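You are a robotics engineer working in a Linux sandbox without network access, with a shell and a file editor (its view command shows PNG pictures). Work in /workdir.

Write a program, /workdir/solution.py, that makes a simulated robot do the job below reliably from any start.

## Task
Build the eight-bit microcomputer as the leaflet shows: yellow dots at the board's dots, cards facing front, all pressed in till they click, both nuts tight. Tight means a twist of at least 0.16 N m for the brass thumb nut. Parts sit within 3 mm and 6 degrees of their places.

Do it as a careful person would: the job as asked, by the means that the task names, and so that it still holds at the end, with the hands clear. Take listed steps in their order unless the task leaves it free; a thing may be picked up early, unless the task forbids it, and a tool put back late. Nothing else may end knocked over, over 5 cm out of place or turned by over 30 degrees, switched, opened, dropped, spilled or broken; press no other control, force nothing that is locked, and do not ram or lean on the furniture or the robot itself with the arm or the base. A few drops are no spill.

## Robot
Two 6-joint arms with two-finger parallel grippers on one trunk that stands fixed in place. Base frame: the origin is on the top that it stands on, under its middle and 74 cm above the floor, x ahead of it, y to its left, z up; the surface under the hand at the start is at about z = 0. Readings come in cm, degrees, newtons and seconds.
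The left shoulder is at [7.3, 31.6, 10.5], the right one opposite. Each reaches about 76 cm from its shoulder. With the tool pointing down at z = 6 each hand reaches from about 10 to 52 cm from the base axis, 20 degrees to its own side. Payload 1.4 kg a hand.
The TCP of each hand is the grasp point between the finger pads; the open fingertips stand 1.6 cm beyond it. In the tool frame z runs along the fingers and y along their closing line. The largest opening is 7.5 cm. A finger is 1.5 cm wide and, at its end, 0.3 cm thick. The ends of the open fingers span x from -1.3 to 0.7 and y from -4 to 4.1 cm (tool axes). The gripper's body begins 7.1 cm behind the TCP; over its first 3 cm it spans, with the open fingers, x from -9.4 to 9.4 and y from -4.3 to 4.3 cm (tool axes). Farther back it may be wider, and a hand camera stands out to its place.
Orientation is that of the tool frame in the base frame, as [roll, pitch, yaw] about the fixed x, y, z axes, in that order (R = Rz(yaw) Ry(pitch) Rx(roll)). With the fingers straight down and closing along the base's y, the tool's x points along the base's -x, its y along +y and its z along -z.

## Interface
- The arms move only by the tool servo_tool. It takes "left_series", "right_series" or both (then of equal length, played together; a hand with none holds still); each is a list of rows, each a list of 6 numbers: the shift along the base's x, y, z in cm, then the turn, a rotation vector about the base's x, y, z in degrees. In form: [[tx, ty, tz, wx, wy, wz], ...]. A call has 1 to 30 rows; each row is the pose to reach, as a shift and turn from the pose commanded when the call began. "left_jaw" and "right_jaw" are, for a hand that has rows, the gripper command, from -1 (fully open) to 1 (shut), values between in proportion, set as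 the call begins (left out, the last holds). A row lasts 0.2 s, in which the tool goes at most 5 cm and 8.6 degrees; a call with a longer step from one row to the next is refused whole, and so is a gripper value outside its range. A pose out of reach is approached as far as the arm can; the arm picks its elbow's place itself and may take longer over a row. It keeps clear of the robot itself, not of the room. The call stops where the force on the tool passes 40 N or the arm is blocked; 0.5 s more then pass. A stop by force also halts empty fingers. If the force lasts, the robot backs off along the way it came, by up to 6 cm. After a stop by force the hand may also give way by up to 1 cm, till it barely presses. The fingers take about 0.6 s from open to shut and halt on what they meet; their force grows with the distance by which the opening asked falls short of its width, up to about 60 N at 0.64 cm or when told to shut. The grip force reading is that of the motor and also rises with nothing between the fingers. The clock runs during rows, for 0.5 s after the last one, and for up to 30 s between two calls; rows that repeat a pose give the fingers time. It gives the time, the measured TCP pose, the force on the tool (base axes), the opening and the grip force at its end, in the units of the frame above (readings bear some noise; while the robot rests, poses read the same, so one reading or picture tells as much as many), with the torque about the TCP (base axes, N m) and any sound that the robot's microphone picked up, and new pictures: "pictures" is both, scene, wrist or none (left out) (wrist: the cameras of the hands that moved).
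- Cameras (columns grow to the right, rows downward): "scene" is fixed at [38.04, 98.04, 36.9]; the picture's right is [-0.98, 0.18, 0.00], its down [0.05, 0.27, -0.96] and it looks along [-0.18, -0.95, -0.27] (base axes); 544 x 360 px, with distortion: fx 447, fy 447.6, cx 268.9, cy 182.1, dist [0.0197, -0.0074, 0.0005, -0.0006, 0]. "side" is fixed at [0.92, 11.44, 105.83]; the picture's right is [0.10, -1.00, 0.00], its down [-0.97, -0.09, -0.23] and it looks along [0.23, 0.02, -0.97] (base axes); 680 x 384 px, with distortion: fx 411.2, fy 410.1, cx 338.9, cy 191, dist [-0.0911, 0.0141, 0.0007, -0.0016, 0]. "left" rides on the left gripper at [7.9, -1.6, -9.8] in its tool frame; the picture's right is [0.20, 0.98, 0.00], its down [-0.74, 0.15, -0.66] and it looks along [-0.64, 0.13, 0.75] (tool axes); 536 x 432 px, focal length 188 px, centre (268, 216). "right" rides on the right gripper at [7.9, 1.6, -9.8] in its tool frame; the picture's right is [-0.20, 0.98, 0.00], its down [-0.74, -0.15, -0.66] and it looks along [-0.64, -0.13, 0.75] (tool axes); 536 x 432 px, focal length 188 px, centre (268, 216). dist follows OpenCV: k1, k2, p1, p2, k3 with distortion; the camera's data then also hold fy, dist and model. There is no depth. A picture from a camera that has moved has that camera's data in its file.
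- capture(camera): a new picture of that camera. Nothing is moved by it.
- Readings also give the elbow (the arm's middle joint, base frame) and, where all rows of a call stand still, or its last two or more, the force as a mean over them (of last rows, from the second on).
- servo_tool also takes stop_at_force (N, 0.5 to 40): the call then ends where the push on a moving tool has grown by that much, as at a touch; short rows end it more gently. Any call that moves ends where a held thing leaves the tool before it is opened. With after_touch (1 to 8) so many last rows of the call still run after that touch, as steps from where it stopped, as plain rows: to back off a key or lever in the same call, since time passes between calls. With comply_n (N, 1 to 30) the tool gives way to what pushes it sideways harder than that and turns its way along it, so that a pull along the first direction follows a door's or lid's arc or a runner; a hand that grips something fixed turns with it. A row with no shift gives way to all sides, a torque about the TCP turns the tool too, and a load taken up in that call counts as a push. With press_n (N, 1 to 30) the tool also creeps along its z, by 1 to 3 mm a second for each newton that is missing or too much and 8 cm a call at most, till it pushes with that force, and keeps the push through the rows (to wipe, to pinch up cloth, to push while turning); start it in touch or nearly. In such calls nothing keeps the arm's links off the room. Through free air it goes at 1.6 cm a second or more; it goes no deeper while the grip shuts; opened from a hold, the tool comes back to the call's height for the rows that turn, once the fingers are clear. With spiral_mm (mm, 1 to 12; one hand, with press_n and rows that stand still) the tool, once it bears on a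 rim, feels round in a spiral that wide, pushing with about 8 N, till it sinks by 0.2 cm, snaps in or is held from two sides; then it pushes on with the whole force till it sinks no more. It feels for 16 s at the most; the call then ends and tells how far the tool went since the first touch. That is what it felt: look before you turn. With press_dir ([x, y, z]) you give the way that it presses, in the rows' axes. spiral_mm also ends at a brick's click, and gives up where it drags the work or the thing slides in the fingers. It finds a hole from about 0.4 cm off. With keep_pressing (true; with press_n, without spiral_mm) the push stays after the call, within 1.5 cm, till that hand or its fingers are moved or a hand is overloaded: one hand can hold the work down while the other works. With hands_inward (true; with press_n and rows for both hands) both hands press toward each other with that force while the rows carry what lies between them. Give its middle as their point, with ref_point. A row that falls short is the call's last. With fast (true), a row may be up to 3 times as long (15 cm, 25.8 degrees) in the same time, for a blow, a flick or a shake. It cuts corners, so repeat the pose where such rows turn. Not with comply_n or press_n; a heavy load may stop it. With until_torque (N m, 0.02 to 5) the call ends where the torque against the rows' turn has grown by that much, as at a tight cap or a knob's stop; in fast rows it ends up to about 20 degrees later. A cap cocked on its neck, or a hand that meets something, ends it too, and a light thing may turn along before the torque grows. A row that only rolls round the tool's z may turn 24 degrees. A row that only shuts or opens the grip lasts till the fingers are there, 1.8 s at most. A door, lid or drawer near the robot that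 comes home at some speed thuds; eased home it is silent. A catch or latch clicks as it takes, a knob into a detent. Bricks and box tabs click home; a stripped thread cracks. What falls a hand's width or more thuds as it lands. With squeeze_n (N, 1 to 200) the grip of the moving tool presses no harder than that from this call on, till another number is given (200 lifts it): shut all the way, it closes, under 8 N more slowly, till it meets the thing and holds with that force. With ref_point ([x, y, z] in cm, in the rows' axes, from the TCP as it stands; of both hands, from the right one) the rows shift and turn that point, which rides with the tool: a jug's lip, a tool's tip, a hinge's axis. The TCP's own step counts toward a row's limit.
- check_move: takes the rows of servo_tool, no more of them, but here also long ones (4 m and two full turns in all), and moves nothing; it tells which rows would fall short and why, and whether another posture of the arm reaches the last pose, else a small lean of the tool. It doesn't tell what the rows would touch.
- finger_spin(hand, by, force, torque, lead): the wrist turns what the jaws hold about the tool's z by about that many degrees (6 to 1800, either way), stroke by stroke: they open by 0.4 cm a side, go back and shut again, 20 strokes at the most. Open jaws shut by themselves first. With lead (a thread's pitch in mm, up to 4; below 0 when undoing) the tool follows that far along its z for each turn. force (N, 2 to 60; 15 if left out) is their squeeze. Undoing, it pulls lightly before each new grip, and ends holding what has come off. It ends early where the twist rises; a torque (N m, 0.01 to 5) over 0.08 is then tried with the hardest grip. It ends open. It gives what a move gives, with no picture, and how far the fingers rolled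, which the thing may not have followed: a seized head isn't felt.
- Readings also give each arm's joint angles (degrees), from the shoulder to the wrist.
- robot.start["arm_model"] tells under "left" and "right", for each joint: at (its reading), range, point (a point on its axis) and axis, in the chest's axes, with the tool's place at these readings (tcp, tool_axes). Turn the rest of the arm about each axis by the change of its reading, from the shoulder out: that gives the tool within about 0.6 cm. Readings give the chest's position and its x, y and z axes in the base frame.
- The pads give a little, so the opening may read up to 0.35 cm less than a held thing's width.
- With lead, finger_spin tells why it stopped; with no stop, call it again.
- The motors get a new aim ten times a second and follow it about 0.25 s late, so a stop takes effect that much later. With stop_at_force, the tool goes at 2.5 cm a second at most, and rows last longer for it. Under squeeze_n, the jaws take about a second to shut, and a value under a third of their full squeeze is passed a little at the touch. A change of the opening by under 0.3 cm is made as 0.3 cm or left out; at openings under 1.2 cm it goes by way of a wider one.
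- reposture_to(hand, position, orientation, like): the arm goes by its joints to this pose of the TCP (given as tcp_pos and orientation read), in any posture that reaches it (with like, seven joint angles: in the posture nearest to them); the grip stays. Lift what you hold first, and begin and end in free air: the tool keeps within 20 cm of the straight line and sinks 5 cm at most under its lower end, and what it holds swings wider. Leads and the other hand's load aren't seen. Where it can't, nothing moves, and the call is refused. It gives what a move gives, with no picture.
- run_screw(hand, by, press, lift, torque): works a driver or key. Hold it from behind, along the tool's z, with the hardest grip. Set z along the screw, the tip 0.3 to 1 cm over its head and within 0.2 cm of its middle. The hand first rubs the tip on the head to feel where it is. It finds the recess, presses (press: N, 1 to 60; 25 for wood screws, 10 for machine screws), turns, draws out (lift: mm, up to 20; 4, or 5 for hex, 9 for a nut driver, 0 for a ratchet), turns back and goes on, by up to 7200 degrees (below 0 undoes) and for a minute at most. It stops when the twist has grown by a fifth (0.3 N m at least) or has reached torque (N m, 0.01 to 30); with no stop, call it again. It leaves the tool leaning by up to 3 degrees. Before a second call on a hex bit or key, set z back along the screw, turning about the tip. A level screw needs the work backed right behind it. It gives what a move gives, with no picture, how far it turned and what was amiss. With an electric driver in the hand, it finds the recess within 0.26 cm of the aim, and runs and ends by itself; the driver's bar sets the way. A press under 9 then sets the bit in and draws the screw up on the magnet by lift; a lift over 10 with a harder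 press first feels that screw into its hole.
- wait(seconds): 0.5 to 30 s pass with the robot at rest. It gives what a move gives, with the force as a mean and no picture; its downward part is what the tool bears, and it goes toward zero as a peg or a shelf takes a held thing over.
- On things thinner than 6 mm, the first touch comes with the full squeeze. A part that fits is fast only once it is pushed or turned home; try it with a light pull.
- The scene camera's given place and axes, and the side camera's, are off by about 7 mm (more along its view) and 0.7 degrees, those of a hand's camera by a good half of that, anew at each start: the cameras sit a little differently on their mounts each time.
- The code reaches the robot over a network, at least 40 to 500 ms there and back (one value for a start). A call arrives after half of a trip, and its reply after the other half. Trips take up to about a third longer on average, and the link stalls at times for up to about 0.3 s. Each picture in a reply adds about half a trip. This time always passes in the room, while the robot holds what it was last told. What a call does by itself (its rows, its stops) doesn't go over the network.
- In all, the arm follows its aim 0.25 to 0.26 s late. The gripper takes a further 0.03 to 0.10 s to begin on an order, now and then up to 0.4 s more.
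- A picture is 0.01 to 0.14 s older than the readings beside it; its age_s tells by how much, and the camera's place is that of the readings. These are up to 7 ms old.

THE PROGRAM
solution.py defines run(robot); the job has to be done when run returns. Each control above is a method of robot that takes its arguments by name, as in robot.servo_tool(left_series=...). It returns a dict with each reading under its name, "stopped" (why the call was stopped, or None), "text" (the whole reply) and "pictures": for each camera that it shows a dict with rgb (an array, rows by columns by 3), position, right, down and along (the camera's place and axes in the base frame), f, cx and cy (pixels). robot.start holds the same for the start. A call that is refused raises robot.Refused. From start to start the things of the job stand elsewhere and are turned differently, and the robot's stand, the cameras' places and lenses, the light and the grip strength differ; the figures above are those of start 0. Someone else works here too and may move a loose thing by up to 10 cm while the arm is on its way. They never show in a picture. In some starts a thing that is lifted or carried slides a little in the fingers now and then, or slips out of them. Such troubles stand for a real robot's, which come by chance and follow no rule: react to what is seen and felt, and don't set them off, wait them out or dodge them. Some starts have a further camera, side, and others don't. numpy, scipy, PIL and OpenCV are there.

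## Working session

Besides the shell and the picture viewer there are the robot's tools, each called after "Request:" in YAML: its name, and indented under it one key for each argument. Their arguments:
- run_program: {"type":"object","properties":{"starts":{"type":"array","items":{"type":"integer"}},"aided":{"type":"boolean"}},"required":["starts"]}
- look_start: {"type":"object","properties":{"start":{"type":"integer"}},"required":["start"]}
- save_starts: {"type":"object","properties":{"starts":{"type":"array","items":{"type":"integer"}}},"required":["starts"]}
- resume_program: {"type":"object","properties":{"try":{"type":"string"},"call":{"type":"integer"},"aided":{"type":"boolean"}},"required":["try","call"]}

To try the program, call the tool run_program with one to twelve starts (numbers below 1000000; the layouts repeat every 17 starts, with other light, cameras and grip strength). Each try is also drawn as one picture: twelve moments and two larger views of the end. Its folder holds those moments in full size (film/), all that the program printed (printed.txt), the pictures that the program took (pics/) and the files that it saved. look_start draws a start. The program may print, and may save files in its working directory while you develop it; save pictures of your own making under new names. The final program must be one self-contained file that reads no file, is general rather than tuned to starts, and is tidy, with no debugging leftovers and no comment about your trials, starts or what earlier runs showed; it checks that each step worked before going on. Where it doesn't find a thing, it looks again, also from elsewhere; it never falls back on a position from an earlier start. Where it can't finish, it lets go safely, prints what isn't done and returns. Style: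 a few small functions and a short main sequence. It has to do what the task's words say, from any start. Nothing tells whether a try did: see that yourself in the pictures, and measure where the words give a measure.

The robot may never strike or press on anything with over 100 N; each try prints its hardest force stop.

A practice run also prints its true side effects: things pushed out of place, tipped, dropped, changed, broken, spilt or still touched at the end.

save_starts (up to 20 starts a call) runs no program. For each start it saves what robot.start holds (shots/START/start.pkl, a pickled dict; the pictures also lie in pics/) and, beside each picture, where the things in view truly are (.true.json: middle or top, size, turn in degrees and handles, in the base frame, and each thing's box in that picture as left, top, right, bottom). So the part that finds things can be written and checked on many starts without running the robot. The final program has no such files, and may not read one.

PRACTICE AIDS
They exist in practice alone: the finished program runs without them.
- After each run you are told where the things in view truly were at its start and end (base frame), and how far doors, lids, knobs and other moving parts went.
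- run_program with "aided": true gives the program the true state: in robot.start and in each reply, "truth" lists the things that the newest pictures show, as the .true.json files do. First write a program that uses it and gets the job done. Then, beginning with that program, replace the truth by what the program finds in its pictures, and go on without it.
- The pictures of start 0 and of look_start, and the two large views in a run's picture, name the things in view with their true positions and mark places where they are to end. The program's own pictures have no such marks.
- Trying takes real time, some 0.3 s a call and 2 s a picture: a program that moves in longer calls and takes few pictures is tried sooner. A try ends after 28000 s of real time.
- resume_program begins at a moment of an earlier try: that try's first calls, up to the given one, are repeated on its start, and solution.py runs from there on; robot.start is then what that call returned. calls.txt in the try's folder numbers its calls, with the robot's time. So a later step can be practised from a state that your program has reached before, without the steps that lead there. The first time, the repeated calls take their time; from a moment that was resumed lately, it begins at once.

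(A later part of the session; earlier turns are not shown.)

```bash
cd /workdir && cat src/c_kit.py src/d_arm.py
```

```text
# ---------------------------------------------------------------- the kit, as the leaflet shows it

GREEN, BLACK, IVORY, YELLOW = (44, 83, 51), (50, 45, 40), (165, 152, 127), (207, 180, 70)
STEEL, BRASS, GOLD, WOOD = (135, 133, 130), (125, 90, 30), (170, 130, 65), (115, 80, 52)
BEIGE, FINGER = (178, 163, 146), (55, 52, 50)
PCB_TOP, SOCKET_TOP, SLOT_TOP, SHOULDER, STUD_TOP = 1.4, 1.83, 2.6, 8.0, 9.8
SLOT_X, POST_Y, TRAY_FLOOR, RACK_FLOOR = -6.2, 8.2, 0.4, 0.8
# name, colour, the body's length, width and top; the socket's x, y, length, width and contact row
CHIPS = [("processor", (202, 187, 159), 5.2, 1.44, 0.8, 5.8, 6.2, 5.35, 2.05, 0.762),
         ("first memory chip", BLACK, 3.7, 1.42, 0.8, 3.0, 2.2, 3.83, 2.05, 0.762),
         ("second memory chip", BLACK, 3.7, 1.42, 0.8, 8.8, 2.2, 3.83, 2.05, 0.762),
         ("window chip", (122, 114, 112), 3.7, 1.42, 0.8, 3.0, -1.8, 3.83, 2.05, 0.762),
         ("timer", (111, 65, 100), 3.17, 1.42, 0.8, 8.8, -1.8, 3.32, 2.05, 0.762),
         ("clock", SILVER, 2.0, 1.27, 0.9, 3.0, -6.0, 2.06, 1.33, 0.381),
         ("relay", (43, 66, 120), 2.0, 1.5, 1.9, 8.8, -6.0, 2.06, 1.57, 0.508)]
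# name, colour, the slot's y
CARDS = [("red card", (110, 40, 36), 5.2), ("yellow card", (160, 122, 31), 2.6), ("blue card", (44, 57, 90), 0),
         ("white card", (150, 135, 120), -2.6), ("black card", (41, 37, 34), -5.2)]
# How far the mouth of its seat lies above a part's place, how far it sinks in under what light push,
# its play, and a spot beside the mouth (with its height) on which it can be set to learn how it sits in the hand.
Seating = namedtuple("Seating", "depth entry nudge play rest")
SEATING = {"chip": Seating(0.36, 0.16, 4, 0.13, (0.5, 0, 0)), "card": Seating(0.8, 0.3, 10, 0.22, (1.2, 0, 0)),
           "bar": Seating(1.8, 0.5, 2, 0.22, (0.6, 0, 0)), "nut": Seating(0.8, 0.3, 2, 0.2, (0, 2.8, -0.8))}
TIGHT = 0.42
FINGERTIP = np.array([0.07, 0, 1.66])


def hold(height, yaw, tilt, back=0):
    """The tool in a part's frame: fingertips at that height, tilted about their closing line."""
    lift = 0.3 * abs(np.sin(np.radians(tilt)))
    return flat(0, 0, yaw, height + lift) @ pose([-back, 0, 0], [0, 180 + tilt, 0]) @ pose(-FINGERTIP)


class Thing:
    """Something with a shape, whose pose is kept relative to its host: a stand, a hand or the table."""

    def __init__(self, name, solids, colour, step=0.3):
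        self.name, self.solids, self.colour, self.step = name, solids, colour, step
        self.model, self.looks = Model(solids, step), {}
        self.host = self.local = None
        corners = [np.vstack(solid[:2]) for solid in solids]
        self.lows, self.highs = np.array([c.min(0) for c in corners]), np.array([c.max(0) for c in corners])

    @property
    def pose(self):
        return self.local if self.host is None else self.host.pose @ self.local

    def put(self, T, host=None):
        self.host, self.local = host, T if host is None else inv(host.pose) @ T

    def likeness(self, image, hidden, poses, ground=TABLE, grain=None):
        if (ground, grain) not in self.looks:
            self.looks[ground, grain] = swatches(self.solids, grain or 2 * self.step, ground)
        return likeness(image, hidden, self.looks[ground, grain], poses)

    def distance(self, points):
        local = apply(inv(self.pose), points)[:, None]
        return np.maximum(self.lows - local, local - self.highs).max(2).min(1)


class Part(Thing):
    """A thing to be fitted: its seat on the board, how it goes in and how it is held."""

    def __init__(self, name, kind, solids, seat, width, height, yaws, turns=(0,)):
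        super().__init__(name, solids, solids[0][2], {"card": 0.2, "bar": 0.15}.get(kind, 0.1))
        self.kind, self.seat, self.width, self.height, self.yaws, self.turns = kind, seat, width, height, yaws, turns
        self.depth, self.entry, self.nudge, self.play, self.rest = SEATING[kind]
        self.top, self.landings, self.done = self.highs[:, 2].max(), 0, False

    def pads(self):
        """While it is held: an upright frame on the part, at the fingertips, with y along their closing line."""
        tips = inv(self.local) @ pose(FINGERTIP)
        return flat(*tips[:2, 3], np.degrees(np.arctan2(-tips[0, 1], tips[1, 1])), self.height)


class Rack(Thing):
    """The block in which the cards stand, in any order. They hide most of it, so their colours count too."""

    def __init__(self, cards):
        super().__init__("rack", [box(0, 0, 11.2, 21.2, 0, 1.6, WOOD)], WOOD)
        self.cards, self.turned = cards, False
        self.slots = flat(0, steps(8.4, 4.2), 0, RACK_FLOOR) @ pose(turn=[2.3, 0, 0])

    def tabs(self, image, hidden, poses):
        """The likeness of each card that is still to be taken, in each slot, at each pose of the rack."""
        places = (poses @ self.slots[:, None]).reshape(-1, 4, 4)
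        return np.reshape([card.likeness(image, hidden, places, None) for card in self.cards if card.host in (None, self)],
                          (-1, len(self.slots), len(poses)))

    def likeness(self, image, hidden, poses, *_):
        tabs = self.tabs(image, hidden, poses).max(1)
        return (super().likeness(image, hidden, poses) ** 3 * tabs.prod(0)) ** (1 / (3 + len(tabs)))


def make_board():
    solids = [box(0, 0, 25.6, 19.2, 1.14, 1.18, STEEL), box(0, 0, 24.55, 18.35, 1.18, PCB_TOP, GREEN)]
    solids += [box(SLOT_X, y, 7.65, 1.21, PCB_TOP, SLOT_TOP, IVORY) for _, _, y in CARDS]
    for *_, x, y, length, width, row in CHIPS:
        solids += [box(x, y, length, width, PCB_TOP, SOCKET_TOP, BLACK),
                   disc(x - length / 2 - 0.51, y, 0.255, PCB_TOP, PCB_TOP + 0.01, YELLOW, 8)]
        solids += [box(x, y + s * row, length - 0.31, 0.38, SOCKET_TOP, SOCKET_TOP + 0.01, GOLD) for s in (-1, 1)]
    for y in (POST_Y, -POST_Y):
        solids += [disc(SLOT_X, y, 0.42, PCB_TOP, SHOULDER, BRASS, 6, 30),
                   disc(SLOT_X, y, 0.2, SHOULDER, STUD_TOP, STEEL, 8)]
    return Thing("board", solids, GREEN)


def make_tray():
    solids = [box(0, 0, 17.8, 25.8, 0, TRAY_FLOOR, BEIGE)]
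    for s in (-1, 1):
        solids += [box(s * 8.75, 0, 0.3, 25.8, TRAY_FLOOR, 0.95, BEIGE), box(0, s * 12.75, 17.2, 0.3, TRAY_FLOOR, 0.95, BEIGE)]
    return Thing("tray", solids, BEIGE)


def make_parts():
    """The parts in the leaflet's order. A part's frame stands at the middle of its underside."""
    parts = []
    for name, colour, length, width, top, x, y, *_ in CHIPS:
        solids = [box(0, 0, length, width, 0.4, top, colour), disc(0.33 - length / 2, 0, 0.25, top, top + 0.01, YELLOW)]
        if name in ("processor", "timer"):
            solids.append(box(-0.2, 0, 1, 0.95, top, top + 0.03, GOLD))
        parts.append(Part(name, "chip", solids, flat(x, y, 0, SOCKET_TOP - 0.36), length,
                          max(0.42, top - 0.9), (90, -90)))
    for name, colour, y in CARDS:
        solids = [box(0, 0, 9.2, 0.16, 0.8, 6.1, colour), box(0, 0, 4.2, 0.8, 5.2, 6.2, colour),
                  box(0, 0, 6.4, 0.16, 0, 0.8, GOLD)]
        parts.append(Part(name, "card", solids, flat(SLOT_X, y, 0, SLOT_TOP - 0.8), 0.8, 4.9, (0, 180)))
    solids = [box(0, 0, 1.8, 18.6, 0, 1, SILVER)] + [disc(0, y, 0.28, 1, 1.01, BLACK) for y in (POST_Y, -POST_Y)]
    parts.append(Part("bar", "bar", solids, flat(SLOT_X, 0, 0, SHOULDER), 1.8, 0.3, (90, -90), (0, 180)))
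    for name, y in (("back nut", POST_Y), ("front nut", -POST_Y)):
        solids = [disc(0, 0, 1.17, 0.5, 1.3, BRASS, 16), disc(0, 0, 0.25, 1.3, 1.31, BLACK, 8)]
        around = range(0, 360, 15)
        parts.append(Part(name, "nut", solids, flat(SLOT_X, y, 0, SHOULDER + 1), 2.34, 0.45, around, around))
    return parts


# ---------------------------------------------------------------- the arms

SHOULDERS = {"left": np.array([6, 30, 10.5]), "right": np.array([6, -30, 10.5])}
MOUNTS = {"left": pose([7.9, -1.6, -9.8], [-34.37, -27.97, 74.67]),
          "right": pose([7.9, 1.6, -9.8], [-29.58, -36.22, 96.78])}
LINKS = np.array([[2, 0, 0], [0, 0, 26.4], [-6, 0, 24.5], [0, 0, 7.4], [0, 0, 0], [4.4, 16.63, 0]])
AXES, FLANGE = np.eye(3)[[2, 1, 1, 1, 0, 1]], pose(turn=[-90, 0, 0])
LOWEST, HIGHEST = np.array([-140, -88, 22, -88, 15, -118]), np.array([140, 118, 175, 88, 165, 118])
# How far a joint trails its command by friction, either way, and by weight; its stiffness in N cm a degree.
FRICTION, DROOP = np.array([0.48, 1.35, 0.85, 0.7, 0.65, 0.8]), np.array([0, 0, -0.5, -0.15, 0, 0])
STIFFNESS = np.radians([8000, 8000, 8000, 1000, 1000, 1000])


def chain(side, q):
    """The frames of the six joints and of the tool."""
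    frames = [pose(SHOULDERS[side])]
    for axis, link, angle in zip(AXES, LINKS, q):
        frames.append(frames[-1] @ pose(turn=axis * angle) @ pose(link))
    return frames[:6] + [frames[6] @ FLANGE]


def joints_for(side, T):
    """The joint angles for tool poses."""
    wrist = T[..., :3, :] @ [-4.4, 0, -16.63, 1] - SHOULDERS[side]
    swing = np.arctan2(wrist[..., 1], wrist[..., 0])
    back = Rotation.from_rotvec(-swing.reshape(-1, 1) * AXES[0]).as_matrix().reshape(*swing.shape, 3, 3)
    M = back @ T[..., :3, :3] @ FLANGE[:3, :3].T
    pitch = np.arctan2(-M[..., 0, 1], -M[..., 2, 1]) + np.pi
    r, z = norm(wrist[..., :2], axis=-1) - 2 - 7.4 * np.sin(pitch), wrist[..., 2] - 7.4 * np.cos(pitch)
    upper, fore = 26.4, np.hypot(6, 24.5)
    bend = np.arccos(np.clip((r * r + z * z - upper ** 2 - fore ** 2) / (2 * upper * fore), -1, 1))
    shoulder = np.arctan2(r, z) - np.arctan2(fore * np.sin(bend), upper + fore * np.cos(bend))
    elbow = bend + np.arctan2(6, 24.5)
    return np.degrees(np.stack([swing, shoulder, elbow, pitch - shoulder - elbow, np.arccos(np.clip(M[..., 1, 1], -1, 1)),
                                np.arctan2(M[..., 1, 0], -M[..., 1, 2])], -1))


def room(q):
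    """How far joint angles stay inside their limits."""
    return (np.minimum(q - LOWEST, HIGHEST - q) / [1, 1, 2, 1, 1, 1]).min(-1)


def levers(side, q, point):
    """Each joint's torque for a downward unit force at a point of the tool."""
    *joints, tool = chain(side, q)
    return np.array([-np.cross(T[:3, :3] @ axis, apply(tool, point) - T[:3, 3])[2] for T, axis in zip(joints, AXES)])


def fingers(gap, bulk=0.0):
    def ring(s, x0, x1, y0, y1, z):
        return np.array([[x, s * (gap / 2 + y), z] for x, y in ((x0, y0), (x1, y0), (x1, y1), (x0, y1))])[::s]
    return [(ring(s, -4.5, 0.61 + bulk / 5, 0.18, 1.31 + bulk, -3), ring(s, -0.56, 0.71, -0.02, 0.2, 1.48), FINGER)
            for s in (1, -1)]


class Arm:
    """One arm with its camera. Its pose is what the readings tell, set right by the errors learnt so far."""

    def __init__(self, robot, side, errors):
        self.robot, self.side, self.mount = robot, side, MOUNTS[side]
        self.errors, self.bias = errors, np.zeros(6)
        self.held, self.clicks, self.gain = None, 0, np.float32(1)
        self.note(robot.start)
        self.aim = self.read

    def note(self, reply):
        T = pose(reply[self.side + "_tcp_pos"])
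        T[:3, :3] = Rotation.from_euler("xyz", reply[self.side + "_orientation"], degrees=True).as_matrix()
        self.read, self.gap = joints_for(self.side, T), reply[self.side + "_finger_gap"]
        self.twist = reply[self.side + "_wrist_torque"][2]
        heard = reply["text"].partition("heard:")[2]
        self.clicks += ("snap" in heard or "click" in heard) - ("pop" in heard)

    def skew(self, q, errors):
        """True joint angles less their readings: offsets, and sag under the hand's weight."""
        return errors[:6] + np.r_[0, errors[6:], 0] * levers(self.side, q, [-4.4, 0, -13]) / 30

    @property
    def pose(self):
        return self.tool_at(self.read)

    @property
    def camera(self):
        return self.pose @ self.mount

    def tool_at(self, q):
        return chain(self.side, q + self.skew(q, self.errors))[-1]

    def solve(self, T):
        """The joint readings at which the tool truly has this pose."""
        q = joints_for(self.side, T)
        return q - self.skew(q - self.skew(q, self.errors), self.errors)

    def strain(self, T, lift):
        """What it costs to work at these tool poses and lift from them; endless where it can't be done."""
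        spare = np.minimum(*(room(joints_for(self.side, up(z) @ T) - self.errors[:6]) for z in (0, lift)))
        return np.where(spare > 3, np.maximum(10 - spare, 0) ** 2 * 0.6, np.inf)

    def play(self, aims, **options):
        """Commands these joint readings, one to a row."""
        aims = np.clip(aims, LOWEST + 0.3, HIGHEST - 0.3)
        for first in range(0, len(aims), 24):
            now, rows = chain(self.side, self.aim)[-1], []
            for self.aim in aims[first:first + 24]:
                T = chain(self.side, self.aim)[-1]
                rows.append(np.r_[T[:3, 3] - now[:3, 3], split(T @ inv(now))[3:]].tolist())
            reply = self.robot.servo_tool(**{self.side + "_series": rows}, **options)
            self.note(reply)
            if reply["stopped"]:
                self.aim = self.read
                if "until_torque" in options and "torque" in reply["stopped"]:
                    return
                raise Setback("the %s arm was %s" % (self.side, reply["stopped"]))
            if self.held and self.gap < self.held.width - 0.4:
                raise Setback("the %s slipped out" % self.held.name)

    def resync(self):
        """Makes the commanded pose known again; for free air only."""
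        T = chain(self.side, self.read)[-1]
        self.aim, self.bias = self.read, np.zeros(6)
        self.note(self.robot.reposture_to(hand=self.side, position=T[:3, 3].tolist(), orientation=Rotation.from_matrix(
            T[:3, :3]).as_euler("xyz", degrees=True).tolist()))

    def between(self, a, b, pace):
        A, B = chain(self.side, a)[-1], chain(self.side, b)[-1]
        count = int(max(norm(B[:3, 3] - A[:3, 3]) * 1.2 / pace, np.abs(b - a).max() / pace / 1.5,
                        norm(split(B @ inv(A))[3:]) / pace / 1.5)) + 1
        return list(np.linspace(a, b, count + 1)[1:])

    def follow(self, path, pace=3, **options):
        """Moves through joint readings, with the command ahead of each joint by its friction."""
        last, lead, aims = self.read, self.aim - self.read - DROOP, [self.aim]
        for goal in path:
            for q in self.between(last, goal, pace):
                lead = np.clip(lead + 10 * (q - last), -FRICTION, FRICTION)
                aims += self.between(aims[-1], q + DROOP + lead, 3.6)
                last = q
        self.play(aims[1:] + aims[-1:], **options)

    def go(self, T, pace=1.5, **options):
        """Moves the tool along a straight line."""
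        start = self.pose
        step = split(inv(start) @ T)
        count = int(max(norm(step[:3]), norm(step[3:]) / 3) / pace) + 1
        self.follow([self.solve(start @ pose(step[:3] * k / count, step[3:] * k / count))
                     for k in range(1, count + 1)], pace, **options)

    def downward(self, T):
        return self.solve(up(-0.5) @ T) - self.solve(up(0.5) @ T)

    def settle(self, T, point, within):
        """Brings a point of the tool exactly to its place at T, by short run-ups from above."""
        goal, down = self.solve(T), self.downward(T)
        way = np.where(down < 0, -1, 1)
        for attempt in range(10):
            miss = apply(self.pose, point) - apply(T, point)
            if attempt and norm(miss * [1, 1, 0.4]) < within * (1 + attempt / 10) and norm(split(inv(T) @ self.pose)[3:]) < 1:
                break
            if attempt:
                self.bias = np.clip(self.bias + (goal - self.read) / min(attempt, 2), -3, 3)
            end = goal + DROOP + way * FRICTION + self.bias
            back = end - way * (2 * FRICTION + 0.7) - 0.3 * down
            self.play(self.between(self.aim, back, 2) + list(np.linspace(back, end, 5)) + [end])

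    def lower(self, depth):
        """Goes on straight down from a settled pose; what it meets is pressed only lightly."""
        end = self.aim + self.solve(up(-depth) @ self.pose) - self.read
        self.play(list(np.linspace(self.aim, end, int(depth / 0.25) + 2)[1:]) + [end])

    def push(self, force, point=FINGERTIP):
        """Presses straight down on what the tool touches, with nothing to the sides; 0 lets the arm go slack."""
        torque = force * levers(self.side, self.read, point)
        end = self.read + DROOP + torque / STIFFNESS + (force > 0) * np.clip(self.downward(self.pose) * 5, -1, 1) * FRICTION
        self.play(self.between(self.aim, end, 0.7) + [end])

    def jaws(self, gap, squeeze=200):
        self.play([self.aim] * (7 if gap == 0 else 4), squeeze_n=squeeze, **{self.side + "_jaw": 1 - min(gap, 7.5) / 3.75})

    def snap(self):
        self.image = self.robot.capture(camera=self.side)["pictures"][self.side]["rgb"] * self.gain

    def hidden(self, solids=()):
        """The pixels that the hand, and these solids in its frame, cover."""
        mask = np.zeros((432, 536), np.uint8)
        mask[FREE_ROWS:] = 1
        for low, high, _ in moved(fingers(self.gap, 0.5) + list(solids), inv(self.mount)):
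            cv2.fillConvexPoly(mask, cv2.convexHull(pixels(np.vstack([low, high])).round().astype(np.int32)), 1)
        return cv2.dilate(mask, np.ones((5, 5), np.uint8))

    def calibrate(self, views):
        """Learns the camera's colour cast from the blue table, and its seat from where it shows the fingers."""
        colours = np.array([view.image[:FREE_ROWS:3, ::3] for view in views]).reshape(-1, 3)
        blueness = (colours[:, 2] + 20) / (colours[:, 0] + 20)
        self.gain = np.float32(TABLE / np.median(colours[blueness > np.percentile(blueness, 75)], 0))
        image = np.mean([view.image for view in views], 0) * self.gain
        model, nothing = Model(fingers(self.gap), 0.15), np.zeros(image.shape[:2], np.uint8)
        fits = [track(image, nothing, model, inv(self.mount) @ flat(x, y), (0.3, 0.3, 0.3, 0.05, 0.05, 0.05), WIDE)
                for x, y in grid(steps(0.6, 0.6), steps(0.6, 0.6))]
        self.mount = inv(max(fits, key=lambda fit: fit[1])[0])
        for view in views:
            view.image, view.mount = view.image * self.gain, self.mount

    def lowest(self):
        """The height of the fingertips' lowest corner."""
        return apply(self.pose, grid([-0.56, 0.71], [-self.gap / 2, self.gap / 2], FINGERTIP[2:]))[:, 2].min()
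```

```bash
cd /workdir && cat src/e_bench.py src/f_survey.py
```

```text
# ---------------------------------------------------------------- the bench: where things are, and ways between them

HAND = np.vstack([grid(np.linspace(-9.4, 9.4, 9), np.linspace(-4.3, 4.3, 5), [-7.1, -10]),
                  grid([-9.4, -4.4, 1], [-6, 6], [-11, -15]), grid([10.5], [-3, 3], [-9, -12])])
PARKED = {"left": np.array([45, -3, 93, 80, 90, 0.0]), "right": np.array([-45, -3, 93, 80, 90, 0.0])}
FAINT = 0.15
Fit = namedtuple("Fit", "worth quality pose")


def best(fits):
    return max(fits, key=lambda fit: fit.worth, default=Fit(0, 0, None))


class Bench:
    """The arms and the things of the job."""

    def __init__(self, robot):
        # A Kalman filter's state: ten errors of each arm, then x, y and yaw of each stand.
        self.state = np.zeros(29)
        self.spread = np.diag(np.array(([2.5] * 6 + [1, 1, 3, 3]) * 2 + [30] * 9) ** 2.0)
        self.arms = [Arm(robot, side, self.state[10 * k:10 * k + 10]) for k, side in enumerate(SHOULDERS)]
        self.board, self.tray, self.parts = make_board(), make_tray(), make_parts()
        self.rack = Rack([part for part in self.parts if part.kind == "card"])
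        self.stands = [self.board, self.tray, self.rack]
        self.robot_body = Thing("robot", [box(0, 0, 11, 11, 0, 100)] + [box(6, y, 16, 16, 0, 15) for y in (30, -30)]
                                + [box(6, y, 8, 22, 0, 1) for y in (26, -26)], BLACK, 50)
        self.robot_body.put(pose())

    def learn(self, arm, stand, seen):
        """Refines an arm's errors from a stand, which lies flat on the table, as its camera saw it."""
        a, s = 10 * (arm.side == "right") + np.arange(10), 20 + 3 * self.stands.index(stand) + np.arange(3)

        def miss(state):
            tool = chain(arm.side, arm.read + arm.skew(arm.read, state[a]))[-1]
            return split(inv(tool) @ flat(*state[s]) @ inv(arm.mount @ seen))

        T = arm.camera @ seen
        self.spread[s, s] += [0.003, 0.003, 0.02]
        for _ in range(2):
            J = np.zeros((6, 29))
            for k in np.r_[a, s]:
                J[:, k] = (miss(self.state + 0.01 * np.eye(29)[k]) - miss(self.state)) / 0.01
            total = J @ self.spread @ J.T + np.diag([0.2, 0.2, 0.2, 0.6, 0.6, 0.6]) ** 2
            error = miss(self.state)
            if error @ inv(total) @ error < 40 and self.spread[s[0], s[0]] < 100:
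                break
            self.state[s], self.spread[s], self.spread[:, s] = [*T[:2, 3], yaw_of(T)], 0, 0
            self.spread[s, s] = 99
        else:
            return
        gain = self.spread @ J.T @ inv(total)
        self.state -= gain @ error
        self.spread -= gain @ J @ self.spread

    def known(self):
        return [thing for thing in self.stands + self.parts if thing.local is not None]

    def scene(self, thing, T):
        """The model of a thing at T with the parts on it, among the other things."""
        own, others = list(thing.solids), []
        for other in self.known():
            if other.host is thing:
                own += moved(other.solids, other.local)
            elif other is not thing and norm(other.pose[:3, 3] - T[:3, 3]) < 22:
                others += moved(other.solids, inv(T) @ other.pose)
        return Model(own, thing.step, others)

    def sight(self, arm, thing, places, slack, tries=1, ground=TABLE, reaches=WIDE, pivot=np.eye(4)):
        """Fits of a thing to the arm's picture, from those of the places where its colours agree best."""
        hidden = arm.hidden(moved(arm.held.solids, arm.held.local) if arm.held not in (None, thing) else [])
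        poses, fits = inv(arm.camera) @ places, []
        ends = np.hstack([places[:, :2] @ [*corner, 1] for corner in (thing.lows.min(0), thing.highs.max(0))])
        for k in promising(thing.likeness(arm.image, hidden, poses, ground), ends, tries, 5 * thing.step):
            T, quality = track(arm.image, hidden, self.scene(thing, places[k]), poses[k], slack, reaches, pivot)
            fits.append(Fit(thing.likeness(arm.image, hidden, T[None], ground)[0] * quality ** 0.5, quality, arm.camera @ T))
        return fits

    def see_stand(self, arm, stand, reach=0):
        """Fits a stand to the arm's picture. With reach, it may be that far off, and the arm's errors are learnt."""
        slack, pivot = np.array([0.4, 0.4, 0.3, 0.7, 0.7, 1]) * (4 if reach else 1), inv(stand.pose) @ pose(arm.pose[:3, 3])
        fits = self.sight(arm, stand, stand.pose[None], slack, pivot=pivot)
        if reach:
            places = around(stand.pose, reach, 0.6, steps(2 * reach, 4))
            fits += self.sight(arm, stand, places, slack, 3, reaches=WIDEST, pivot=pivot)
        fit = best(fits)
        if fit.quality > 0.2:
            seen = inv(arm.camera) @ fit.pose
            if reach:
                self.learn(arm, stand, seen)
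            stand.put(arm.camera @ seen)
        return fit.quality > 0.2

    def see_part(self, arm, part, reach=0, rise=0.003):
        """Fits a part at rest to the arm's picture. It may be off by reach, and by rise in its height."""
        slack = (0.5, 0.5, rise, 0.1, 0.1, 0.01 if part.kind == "nut" else 4)
        ground = part.host.colour if part.host else TABLE
        fits = self.sight(arm, part, part.pose[None], slack, 1, ground, NARROW)
        turns = [0] if part.kind == "nut" else steps(5 + 5 * reach, 2 if part.kind == "bar" else 5)
        if reach:
            turns = np.r_[turns, turns + 180] if part.kind == "chip" else turns
        fit = best(fits + self.sight(arm, part, around(part.pose, reach or 0.45, 0.15, turns), slack, 3, ground, NARROW))
        if fit.worth > FAINT:
            part.put(fit.pose, part.host)
        return fit.worth > FAINT

    def see_held(self, arm):
        """Fits the held part where it may have slid between the pads. A card, seen edge-on, tells nothing."""
        part, slack = arm.held, (0.3, 0.02, 0.003, 0.03, 2, 0.3)
        if part.kind != "card":
            pads = part.pads()
            slides = part.pose @ pads @ flat(steps(1, 0.1), 0) @ inv(pads)
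            stays, moves = (best(self.sight(arm, part, places, slack, 2, None, NARROW, pads)) for places in (part.pose[None], slides))
            fit = moves if moves.worth > 1.15 * stays.worth else stays
            if fit.quality > 0.15:
                part.put(fit.pose, arm)

    def clearance(self, arm, q, gap, skip=None):
        """How far the hand, and what it holds, would stay from everything else at these joint readings."""
        tool = arm.tool_at(q)
        tips = [low + (high - low) * k for low, high, _ in fingers(gap) for k in (-0.5, 0, 0.35, 0.7, 1)]
        load = [apply(arm.held.local, arm.held.model.points[::5])] if arm.held else []
        points = apply(tool, np.vstack([HAND] + tips + load))
        things = [thing for thing in self.known() + [self.robot_body] if thing not in (arm.held, skip)]
        before_leaflet = (52 + 0.5 * points[:, 2] - points[:, 0])[points[:, 2] > 3]
        return min(points[:, 2].min(), points[:len(HAND), 2].min() - 3, before_leaflet.min(), *(t.distance(points).min() for t in things))

    def rise(self, arm, q, level):
        """A way straight up till the lowest point is at that level, leaning the hand where the wrist ends."""
        tool = arm.tool_at(q)
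        foot = (tool @ arm.held.local)[:3, 3] if arm.held else apply(tool, FINGERTIP)
        axis, path, lean = apply(flat(0, 0, q[0]), [0, 1, 0]), [q], 0
        for height in np.linspace(0, level - foot[2], int(max(level - foot[2], 0) / 1.5) + 2)[1:] * (level > foot[2]):
            for lean in sorted(np.arange(-60, 61, 2), key=lambda a: abs(a - lean)):
                q = arm.solve(up(height) @ pose(foot, axis * lean) @ pose(-foot) @ tool)
                if room(q) > 1.5:
                    path.append(q)
                    break
        return path

    def travel(self, arm, goal):
        """Goes to joint readings by the lowest way that is clear, once the other arm is out of the way."""
        for other in self.arms:
            if other is not arm and np.abs(other.read - PARKED[other.side]).max() > 8 and goal is not PARKED[arm.side]:
                self.travel(other, PARKED[other.side])
        ways = []
        enough = min(1.5, *(self.clearance(arm, q, arm.gap) - 0.3 for q in (arm.read, goal)))
        for level in (0, 4, 6.5, 9.5, 12, 15, 19):
            out, home = self.rise(arm, arm.read, level), self.rise(arm, goal, level)[::-1]
            path = out[1:] + arm.between(out[-1], home[0], 2) + home[1:]
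            ways.append((min(self.clearance(arm, q, arm.gap) for q in path), path))
            if ways[-1][0] >= enough:
                break
        clear, path = max(ways, key=lambda way: way[0])
        if clear < min(enough, 0.3):
            raise Setback("no clear way for the %s arm" % arm.side)
        arm.follow(path)


# ---------------------------------------------------------------- finding things

PLAIN = {"board": 0.22, "tray": 0.38, "rack": 0.2, "bar": 0.4}


def look_from(bench, arm, swing, radius, height=17):
    """Takes a picture from above the table; the result is the arm as it stood then."""
    T = flat(*SHOULDERS[arm.side][:2], swing) @ pose([radius, 0, height], [0, 170, 0])
    bench.travel(arm, np.clip(arm.solve(T), LOWEST + 2, HIGHEST - 2))
    arm.snap()
    return copy(arm)


def look_around(bench, arm, radius):
    return [look_from(bench, arm, swing * (1 if arm.side == "left" else -1), radius) for swing in (-75, -40, -5, 30)]


def look_toward(bench, point, height=17, aside=0):
    arm = min(bench.arms, key=lambda arm: norm(point[:2] - SHOULDERS[arm.side][:2]))
    x, y = point[:2] - SHOULDERS[arm.side][:2]
    return look_from(bench, arm, np.degrees(np.arctan2(y, x)) + aside, np.clip(np.hypot(x, y) + 5 - 0.6 * height, 19, 38), height)


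def in_view(view, places):
    seen = apply(inv(view.camera), places[:, :3, 3])
    return (np.abs(pixels(seen) - [268, 130]) < [268, 145]).all(1) & (norm(seen, axis=1) < 44) & (seen[:, 2] > 5)


def guesses(bench, thing, views):
    """Where the views' colours suggest that a stand or the bar lies, the likeliest place first."""
    spots = grid(np.arange(5, 56, 1.2), np.arange(-50, 66, 1.2), [0.3])
    spots = spots[np.all([other.distance(spots) > 0 for other in bench.known() + [bench.robot_body]
                          if thing not in (other, other.host)], 0)]
    places = flat(spots[:, :1], spots[:, 1:2], np.arange(0, 360 if thing is bench.board else 180, 7.5)).reshape(-1, 4, 4)
    scores = np.zeros(len(places))
    for view in views:
        k = in_view(view, places)
        scores[k] = np.maximum(scores[k], thing.likeness(view.image, view.hidden(), inv(view.camera) @ places[k], TABLE, 0.6))
    return places[promising(scores, places[:, :2, 3], 5, 9)]


def sort_cards(view, rack):
    """Tells by their colours in which slots the cards stand, and by their dark chips which way they face."""
    cards = [card for card in rack.cards if card.host in (None, rack)]
    scores = rack.tabs(view.image, view.hidden(), inv(view.camera) @ rack.pose[None])[..., 0]
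    evidence = 0
    for card, slot in zip(cards, linear_sum_assignment(-scores)[1]):
        card.host, card.local = rack, rack.slots[slot]
        T = inv(view.camera) @ card.pose
        eye = unit(inv(T)[:3, 3] - [0, 0, 4])
        uv = pixels(apply(T, grid([-2.9, 2.9], [0.2 * np.sign(eye[1])], [3.8, 5.6])))[None]
        chips, bare = tones(sample(view.image, uv))[0, :, 2].reshape(2, 2).T
        if 0.2 < abs(eye[1]) < 0.8 and card.colour[0] > 100 and not sample(view.hidden(), uv).any() and (uv > 0).all():
            evidence -= eye[1] * (np.mean(bare - chips) - 0.25) * card.colour[1]
    return evidence


def confirm(bench, thing, guess):
    """Looks closely at a guess, again where that puts the thing elsewhere; true if it is plainly there."""
    for _ in range(3):
        view = look_toward(bench, guess[:3, 3])
        places = around(guess, 9, 0.75, steps(174 if thing is bench.board else 90, 6))
        if thing is bench.rack and all(card.host is None for card in thing.cards):
            thing.put(places[thing.likeness(view.image, view.hidden(), inv(view.camera) @ places).argmax()])
            sort_cards(view, thing)
        fit = best(bench.sight(view, thing, places, (2, 2, 1.5, 3, 3, 5), 5, reaches=WIDEST))
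        if fit.worth < PLAIN[thing.name] / 2:
            break
        if fit.worth > PLAIN[thing.name] and norm(fit.pose[:2, 3] - guess[:2, 3]) < 4:
            thing.put(fit.pose)
            return view
        guess = flat(*fit.pose[:2, 3], yaw_of(fit.pose))
```

```bash
cd /workdir && cat src/g_skills.py && cat dev.py && cat solution.py && cat edit.py
```

```text
# ---------------------------------------------------------------- picking and placing

TILTS = [tilt for tilt in range(-45, 46, 5) if tilt]
HAND_OVER = 25


def tilt_cost(tilt):
    return abs(tilt) * (0.5 + abs(tilt) / 40)


def fits(bench, arm, part, T, grasp):
    """Whether the open hand is clear of everything else with the part at T."""
    return bench.clearance(arm, arm.solve(up(0.3) @ T @ grasp), part.width + 1.2, part) > 0.1


def free_spots(bench, part):
    """Poses on the table, between the arms, where a part may be set down."""
    others = [thing for thing in bench.known() + [bench.robot_body] if thing is not part]
    spots = []
    for x, y, yaw in grid(np.arange(14, 45, 3), np.arange(-15, 28, 3), range(0, 1 if part.kind == "nut" else 360, 30)):
        T = flat(x, y, yaw)
        outline = apply(T, part.model.points[::9] * [1, 1, 0] + [0, 0, 0.5])
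        if min(thing.distance(outline).min() for thing in others) > 2.5:
            spots.append(T)
    return np.array(spots).reshape(-1, 4, 4)


def plan(bench, part):
    """The arm and grasp for a part, and where it goes: None for its seat, or a spot to take it anew."""
    spins = np.array([flat(0, 0, turn) for turn in part.turns])
    seats = bench.board.pose @ part.seat @ spins
    holds = [(arm, hold(part.height, yaw, tilt), tilt_cost(tilt)) for arm in bench.arms for yaw in part.yaws for tilt in TILTS]

    def ease(arm, grasp, places, lift):
        strains = arm.strain(places @ grasp, lift)
        return next((strains[k] for k in np.argsort(strains)[:4]
                     if strains[k] < np.inf and fits(bench, arm, part, places[k], grasp)), np.inf)

    takes = [cost + ease(arm, grasp, part.pose[None], 2.5) for arm, grasp, cost in holds]
    gives = [ease(arm, grasp, seats, part.depth + 1.5) for arm, grasp, _ in holds]
    options = [(take + give, arm, grasp, None) for (arm, grasp, _), take, give in zip(holds, takes, gives)]
    if min(option[0] for option in options) > HAND_OVER and part.kind != "card":
        spots = free_spots(bench, part)
        at = [np.min([arm.strain(spots @ spin @ grasp, 2.5) for spin in spins[::2]], 0) for arm, grasp, _ in holds]
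        onward = np.min([cost + give + there for (_, _, cost), give, there in zip(holds, gives, at)], 0)
        onward += 0.1 * norm(spots[:, :2, 3] - part.pose[:2, 3], axis=1)
        for (arm, grasp, _), take, there in zip(holds, takes, at):
            options += [(HAND_OVER + take + (there + onward)[k], arm, grasp, spots[k]) for k in np.argsort(there + onward)[:3]]
    for cost, arm, grasp, spot in sorted((o for o in options if o[0] < np.inf), key=lambda option: option[0]):
        if spot is None or fits(bench, arm, part, spot, grasp):
            return arm, grasp, spot
    raise Setback("no arm can bring the %s to its place" % part.name)


def easiest(bench, arm, part, T, lift):
    """Of the ways in which the held part may lie at T, the one that suits the arm best."""
    spins = np.array([flat(0, 0, turn) for turn in part.turns])
    tools = T @ spins @ inv(part.local)
    cramped = [bench.clearance(arm, arm.solve(up(lift) @ tool), arm.gap) < 0.3 for tool in tools]
    return spins[np.argmin(arm.strain(tools, lift) + 0.05 * np.abs(joints_for(arm.side, tools)[:, 5]) + 99 * np.array(cramped))]


def look_at(bench, arm, part, span=0):
    """Takes a picture and fits a part that is at rest, after the stand that it is on."""
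    arm.snap()
    if part.host and not bench.see_stand(arm, part.host, span):
        raise Setback("the %s is not where it was" % part.host.name)
    slack = (0.2, 0.1, 0.03, 1, 0.2, 0.5) if part.kind == "card" else (1, 1, 0.03 if part.host else 0.2, 0.3, 0.3, 4)
    if part.kind == "nut":
        slack = slack[:5] + (0.01,)
    if not bench.see_part(arm, part, slack, WIDE if span and not part.host else NARROW) and part.kind != "card":
        raise Setback("the %s is not where it was" % part.name)


def look_at_board(bench, arm, span=0):
    """Takes a picture and fits the board and the held part, which can only slide and turn between the pads."""
    arm.snap()
    if not bench.see_stand(arm, bench.board, span):
        raise Setback("the board is not where it was")
    if arm.held:
        bench.see_part(arm, arm.held, (0.2, 0.003, 0.03, 0.03, 1, 0.03), NARROW, inv(arm.held.local) @ pose(FINGERTIP))


def hover(bench, arm, T, height):
    foot = (T @ arm.held.local)[2, 3] if arm.held else apply(T, FINGERTIP)[2]
    bench.travel(arm, bench.rise(arm, arm.solve(T), foot + height)[-1])


def pick(bench, arm, part, grasp):
    hover(bench, arm, part.pose @ grasp, 4)
    arm.jaws(part.width + 1.8)
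    look_at(bench, arm, part, 24)
    arm.go(up(1.6) @ part.pose @ grasp)
    look_at(bench, arm, part)
    for _ in range(3):
        arm.settle(part.pose @ grasp, FINGERTIP, 0.07)
        look_at(bench, arm, part)
        off = split(inv(part.pose @ grasp @ pose(FINGERTIP)) @ arm.pose @ pose(FINGERTIP))
        if norm(off[:3]) < 0.15:
            break
    arm.push(0)
    arm.jaws(0, 30 if part.kind == "chip" else 60)
    if abs(arm.gap - part.width) > 0.3:
        raise Setback("the fingers missed the %s" % part.name)
    off *= [1, 0, 1, 0, 1, 0]
    part.put(arm.pose @ inv(grasp @ pose(FINGERTIP) @ pose(off[:3], off[3:]) @ pose(-FINGERTIP)), arm)
    arm.held = part
    arm.go(up(1.5) @ arm.pose, 1)


def let_go(arm, host):
    part = arm.held
    arm.push(0)
    arm.jaws(part.width + 1.2)
    part.put(part.pose, host)
    arm.held = None
    arm.go(up(part.top - part.height + 0.8) @ arm.pose, 1)


def set_down(bench, arm, spot):
    part = arm.held
    T = spot @ easiest(bench, arm, part, spot, 2.5) @ inv(part.local)
    hover(bench, arm, T, 2.5)
    arm.settle(up(0.5) @ T, part.local[:3, 3], 0.2)
    arm.lower(1)
    let_go(arm, None)
    part.put(flat(*part.pose[:2, 3], yaw_of(part.pose)))


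def fetch(bench, part):
    """Gets a part into a hand that can fit it, by way of the table if need be."""
    for _ in range(3):
        arm, grasp, spot = plan(bench, part)
        pick(bench, arm, part, grasp)
        if spot is None:
            return
        set_down(bench, arm, spot)
    raise Setback("the %s can't be handed over" % part.name)


# ---------------------------------------------------------------- fitting

def insert(bench, arm, part):
    """Steers the held part over its seat and lowers it till it has entered."""
    seat = part.seat @ easiest(bench, arm, part, bench.board.pose @ part.seat, part.depth + 1.5)

    def tool(height, aside=(0, 0)):
        return bench.board.pose @ pose([*aside, part.depth + height]) @ seat @ inv(part.local)

    def miss():
        return (inv(bench.board.pose) @ part.pose)[:3, 3] - seat[:3, 3] - [0, 0, part.depth]

    hover(bench, arm, tool(0), 2.5)
    look_at_board(bench, arm, 24)
    for aside in ((0, 0), (0, 0), (0, 0.17), (0, -0.17), (0.17, 0), (-0.17, 0)):
        arm.go(tool(1, aside), 1)
        look_at_board(bench, arm)
        for _ in range(4):
            arm.settle(tool(0.3, aside), part.local[:3, 3], 0.05)
            look_at_board(bench, arm)
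            if norm(miss()[:2] - aside) < 0.09:
                break
        arm.lower(miss()[2] + part.entry + 0.35)
        look_at_board(bench, arm)
        if miss()[2] < -0.5 * part.entry and norm(miss()[:2]) < 0.3:
            return seat
        arm.push(0)
        arm.go(up(0.8 - min(miss()[2], 0)) @ arm.pose, 1)
    raise Setback("the %s does not enter" % part.name)


def press_home(arm, point):
    """Presses harder and harder till it clicks."""
    clicks = arm.clicks
    for force in (4, 10, 16, 22, 28):
        arm.push(force, point)
        if arm.clicks > clicks:
            break
    arm.push(0)
    return arm.clicks > clicks


def press_chip(bench, arm, part):
    """Presses on the chip's middle with the lower corners of the fingertips."""
    corner = min(([x, 0, FINGERTIP[2]] for x in (-0.56, 0.71)), key=lambda point: apply(arm.pose, point)[2])
    arm.jaws(min(1.2, part.width / 2))
    for _ in range(3):
        look_at_board(bench, arm)
        above = apply(bench.board.pose @ part.seat, [0, 0, part.top + 0.45])
        T = pose(above - apply(arm.pose, corner)) @ arm.pose
        if norm(T[:3, 3] - arm.pose[:3, 3]) < 0.15:
            break
        arm.settle(T, corner, 0.08)
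    arm.lower(0.7)
    clicked = press_home(arm, corner)
    arm.go(up(1.5) @ arm.pose, 1)
    if not clicked:
        raise Setback("the %s did not click" % part.name)


def strokes(bench, part):
    """The arm, and the tool poses in the board's frame, for the longest clockwise stroke on a nut."""
    options = []
    for arm in bench.arms:
        for tilt in range(-35, 36, 5):
            tools = np.array([part.seat @ hold(0.5, -yaw, tilt) for yaw in range(0, 720, 6)])
            free = room(joints_for(arm.side, bench.board.pose @ up(0.5) @ tools) - arm.errors[:6]) > 5
            for run in np.split(np.arange(len(free)), np.flatnonzero(~free)):
                if len(run) > 6:
                    options.append((min(len(run), 38) * 0.9 ** (abs(tilt) / 5), arm, tools[run[1:38]]))
    for _, arm, tools in sorted(options, key=lambda option: -option[0]):
        if all(bench.clearance(arm, arm.solve(bench.board.pose @ T), 3.6, part) > 0 for T in tools[::3]):
            return arm, tools
    raise Setback("no arm can turn the %s" % part.name)


def tighten(bench, part):
    """Runs a nut down stroke by stroke, till the wrist feels well over the twist that is asked."""
    arm, tools = strokes(bench, part)
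    hover(bench, arm, bench.board.pose @ tools[0], 2)
    arm.jaws(3.6)
    look_at_board(bench, arm, 24)
    for _ in range(4000 // (6 * len(tools)) + 3):
        arm.settle(bench.board.pose @ tools[0], FINGERTIP, 0.1)
        look_at_board(bench, arm)
        path = [arm.solve(bench.board.pose @ T) for T in tools]
        arm.follow(path[:1])
        arm.jaws(0, 50)
        if abs(arm.gap - part.width) > 0.3:
            raise Setback("the %s is not on its stud" % part.name)
        arm.follow(path[1:], until_torque=0.25)
        reached = np.argmin(norm(np.array(path) - arm.read, axis=1))
        while reached < len(path) - 1 and arm.twist < TIGHT:
            reached += 1
            arm.follow([path[reached]])
        tight = arm.twist >= TIGHT
        arm.push(0)
        arm.jaws(3.6)
        if tight:
            return arm.go(up(1.8) @ arm.pose, 1)
        arm.follow(path[reached::-1])
    raise Setback("the %s does not get tight" % part.name)


def fit(bench, part):
    if part.host not in bench.arms:
        fetch(bench, part)
    arm = part.host
    seat = insert(bench, arm, part)
    if part.kind == "card" and not press_home(arm, part.local[:3, 3]):
        raise Setback("the %s did not click" % part.name)
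    let_go(arm, bench.board)
    part.local = seat
    if part.kind == "chip":
        press_chip(bench, arm, part)
    if part.kind == "nut":
        tighten(bench, part)
    part.done = True


import sys,pickle,time,os,traceback,zlib
sys.path.insert(0,'/workdir')
import prog
from prog import *
np.set_printoptions(precision=2,suppress=True,linewidth=200)
LOG=open('log.txt','w');ROBOT=[None];N=[0];LAST={};T0=time.time()
def now(): return getattr(ROBOT[0],'_n',1)-1+N[0]
def say(*a): print('[%s]'%now(),*[str(x).replace('np.float64','') for x in a],file=LOG,flush=True)
def wrap(cls,name):
    def deco(f):
        old=getattr(cls,name)
        setattr(cls,name,lambda *a,**k:f(old,*a,**k));return f
    return deco
@wrap(Arm,'note')
def _(old,s,o):
    old(s,o);ROBOT[0]=s.robot;s.F=np.array(o[s.side+'_ft_force']);s.M=np.array(o[s.side+'_wrist_torque']);s.t=o['time'];s.ff=o[s.side+'_finger_force']
    extra=[l for l in o['text'].split('\n') if not any(l.startswith(x) for x in('time','left_','right_','chest','left joints','right joints','truth','stops so','stopped'))]
    if (extra or o['stopped']) and o is not s.robot.start: say('  !!',o['stopped'],extra)
Arm.__getstate__=lambda s:{k:v for k,v in s.__dict__.items() if k not in('robot','image')}
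Arm.__copy__=lambda s:(lambda c:(c.__dict__.update(s.__dict__),c)[1])(Arm.__new__(Arm))
@wrap(Arm,'snap')
def _(old,s):
    o=s.robot.capture(camera=s.side);s.image=o['pictures'][s.side]['rgb'].astype(np.float32);s.n=now();s.truth=o.get('truth')
    LAST.setdefault('snaps',[]).append(dict(n=s.n,side=s.side,read=s.read,gap=s.gap,mount=s.mount,errors=s.errors.copy(),truth=s.truth,held=s.held and (s.held.name,s.held.local)))
def draw(image,hidden,model,T,z=2,crop=(0,0,536,262)):
    im=cv2.resize(np.ascontiguousarray(image.astype(np.uint8)[...,::-1]),None,fx=z,fy=z,interpolation=cv2.INTER_CUBIC)
    pts,out,step=model.edges(T,hidden)
    if len(pts):
        uv,n,w=nearest_edges(image,T,pts,out,step,1);r=((uv-pixels(apply(T,pts)))*n).sum(1);w=w/(1+(r/.45)**2)**2
        for p,k in zip((pixels(apply(T,pts))+.5)*z-.5,w): cv2.circle(im,tuple(int(round(a*16)) for a in p),10,(255,255,0) if k>.3 else (0,0,255),-1,cv2.LINE_AA,4)
    return im[crop[1]*z:crop[3]*z,crop[0]*z:crop[2]*z][::-1,::-1]
@wrap(prog,'track')
def _(old,image,hidden,model,start,*a):
    T,q=old(image,hidden,model,start,*a);LAST['track']=(image,hidden,model,T);LAST['q']=q;return T,q
def dump(tag,z=2,crop=(0,0,536,262)):
    cv2.imwrite('%04d_%s.jpg'%(now(),tag.replace(' ','_')),draw(*LAST['track'],z=z,crop=crop),[1,88])
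def keep(arm,thing): LAST.setdefault('fits',[]).append(dict(n=arm.n,side=arm.side,name=thing.name,T=LAST['track'][3],q=LAST['q'],on={p.name:p.local for p in BENCH[0].parts if p.host is thing},host=getattr(thing.host,'name',None) or getattr(thing.host,'side',None)))
BENCH=[None]
@wrap(Arm,'settle')
def _(old,s,T,point,*a,**k):
    n=now();r=old(s,T,point,*a,**k);say('   settle',now()-n,apply(s.pose,point)-apply(T,point),split(inv(T)@s.pose)[3:],'bias',s.bias);return r
@wrap(Arm,'push')
def _(old,s,F,*a):
    P=s.pose;r=old(s,F,*a)
    if F: say('   push',F,s.F,apply(s.pose,FINGERTIP)-apply(P,FINGERTIP))
@wrap(Arm,'jaws')
def _(old,s,gap,*a):
    old(s,gap,*a)
    if gap==0: say('   grip',s.gap,s.ff)
@wrap(Arm,'follow')
def _(old,s,path,*a,**k):
    old(s,path,*a,**k)
    if k or (len(path)==1 and s.gap<2.5 and not s.held): say('   turn',s.twist,s.aim-s.read,s.gap)
@wrap(prog,'plan')
def _(old,b,part):
    t=time.time();r=old(b,part);g=r[1];say(' plan',part.name,r[0].side,'tilt %.0f'%np.degrees(np.arccos(-g[2,2])),r[0].solve(part.pose@g),None if r[2] is None else split(r[2]),'%.1fs'%(time.time()-t));return r
@wrap(prog,'strokes')
def _(old,b,part):
    r=old(b,part);say(' strokes',r[0].side,len(r[1])*6,'tilt %.0f'%np.degrees(np.arccos(-r[1][0][2,2])));return r
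for name in('insert','press_chip','tighten','set_down','pick'):
    wrap(prog,name)(lambda old,*a,name=name:(say(' '+name),old(*a))[1])
@wrap(prog,'fit')
def _(old,b,part):
    save(b);say('FIT',part.name,'real %.0f cpu %.0f'%(time.time()-T0,time.process_time()))
    try: return old(b,part)
    except Setback as e: say('SETBACK',e);raise
def save(b,name='state'): open('%s_%d.pkl'%(name,now()),'wb').write(zlib.compress(pickle.dumps(b)))
def finish():
    pickle.dump({k:LAST.get(k) for k in('snaps','fits')},open('data.pkl','wb'));say('END real %.0f cpu %.0f'%(time.time()-T0,time.process_time()))
def load(f):
    b=pickle.loads(zlib.decompress(open('/workdir/runs/'+f,'rb').read()))
    for k,a in enumerate(b.arms): a.errors=b.state[10*k:10*k+10]
    return b
def resume(robot,f):
    b=load(f);N[0]=int(f[:-4].split('_')[-1])
    for a in b.arms: a.robot=robot;a.note(robot.start)
    return b
LAY=pickle.load(open('/workdir/layouts.pkl','rb'))
def layout(robot):
    B=[t for t in robot.start['truth'] if 'main' in t['name']][0]
    return min(range(17),key=lambda k:norm(np.array([t for t in LAY[k] if 'main' in t['name']][0]['centre'])-B['centre']))
def cheat(b,lay):
    L=LAY[lay]
    g=lambda n:[flat(*t['centre'][:2],t['yaw'],t['foot_top_z'][0]) for t in L if n in t['name']]
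    b.board.put(g('main')[0]);b.tray.put(g('processor')[0]@flat(3.09,-4.77,0,-.4));b.rack.put(g('red c')[0]@flat(0,.12,0,-.8))
    src=[g('processor')[0],*g('memory'),g('window')[0],g('timer')[0],g('clock')[0],g('relay')[0]]+[g(c[0].split()[0]+' c')[0]@pose([0,.12,0],[2.3,0,0]) for c in CARDS]+g('bar')+g('nut')
    for p,T in zip(b.parts,src): p.put(T,dict(chip=b.tray,nut=b.tray,card=b.rack,bar=None)[p.kind])
def opening(robot):
    b=Bench(robot);BENCH[0]=b
    for a in b.arms: a.resync();a.follow(b.rise(a,a.read,15.5))
    V={a:look_around(b,a) for a in b.arms[::-1]}
    for a in b.arms:
        q=a.find_fingers(np.mean([v.image for v in V[a]],0));say('mount',a.side,'%.2f'%q,split(a.mount@inv(MOUNTS[a.side])))
        for v in V[a]: v.mount=a.mount
    cheat(b,layout(robot))
    for s in b.stands:
        for a in b.arms:
            v=min(V[a],key=lambda v:norm(pixels(apply(inv(v.camera),s.pose[:3,3]))-[268,130])+1e3*(apply(inv(v.camera),s.pose[:3,3])[2]<3))
            if norm((pixels(apply(inv(v.camera),s.pose[:3,3]))-[268,130])/[2,1])<100 and norm(v.camera[:2,3]-s.pose[:2,3])<32: b.see_stand(v,s,40)
    return b
def true_rel(truth,part):
    B=[t for t in truth or [] if 'main' in t['name']]
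    if not B: return None
    S=flat(*B[0]['centre'][:2],B[0]['yaw'])@part.seat
    w=part.name.split();key=w[0]+' c' if part.kind=='card' else w[-2] if w[-1]=='chip' else w[-1]
    C=[t for t in truth if key in t['name']]
    if not C: return None
    c=min(C,key=lambda t:norm(t['centre'][:2]-S[:2,3]))
    return np.r_[apply(inv(S),[*c['centre'][:2],c['foot_top_z'][0]]),(c['yaw']-B[0]['yaw']+180)%360-180,c['tilt']]
import sys; sys.path.insert(0,'/workdir')
from dev import *
import re
def run(robot):
  try:
    b=Bench(robot);a=b.arms[0];a.resync();a.follow(b.rise(a,a.read,15.5));a.follow([a.solve(flat(6,30,0)@pose([28,0,15],[0,180,0]))])
    now=chain('left',a.aim)[-1];out=[]
    for swing in (-40,):
     for h in (0.8,4,9.5,14):
      for yaw in range(0,360,45):
        for tilt in (-35,-15,0,15,35):
            Ts=[flat(6,30,swing)@pose([r,0,0])@hold(h,yaw,tilt) for r in np.arange(28,5,-1.)]
            ok=[room(joints_for('left',T))>1 for T in Ts]
            Ts=[T for T,o in zip(Ts,ok) if o]
            if len(Ts)<3: continue
            rows=[np.r_[T[:3,3]-now[:3,3],split(T@inv(now))[3:]].tolist() for T in Ts]
            try: t=robot.check_move(left_series=rows)['text']
            except robot.Refused as e: t='REF '+str(e)
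            out.append((h,yaw,tilt,Ts,t))
    for y in (0,):
     for h in (0.8,9.5):
      for yaw in range(0,360,45):
        for tilt in (-25,0,25):
            Ts=[pose([x,8,0])@hold(h,yaw,tilt) for x in np.arange(24,-4,-1.)]
            Ts=[T for T in Ts if room(joints_for('left',T))>1]
            if len(Ts)<3: continue
            rows=[np.r_[T[:3,3]-now[:3,3],split(T@inv(now))[3:]].tolist() for T in Ts]
            try: t=robot.check_move(left_series=rows)['text']
            except robot.Refused as e: t='REF '+str(e)
            out.append((h,yaw,tilt,Ts,t))
    pickle.dump(out,open('body.pkl','wb'))
  except Exception: say(traceback.format_exc());print('crash')
  finally: finish()
def sub(f,a,b,n=1):
    f='/workdir/src/'+f;s=open(f).read();assert a in s,(f,a);open(f,'w').write(s.replace(a,b,n))
def between(f,a,b,new):
    f='/workdir/src/'+f;s=open(f).read();i=s.index(a);j=s.index(b,i) if b else len(s);open(f,'w').write(s[:i]+new+s[j:])
```

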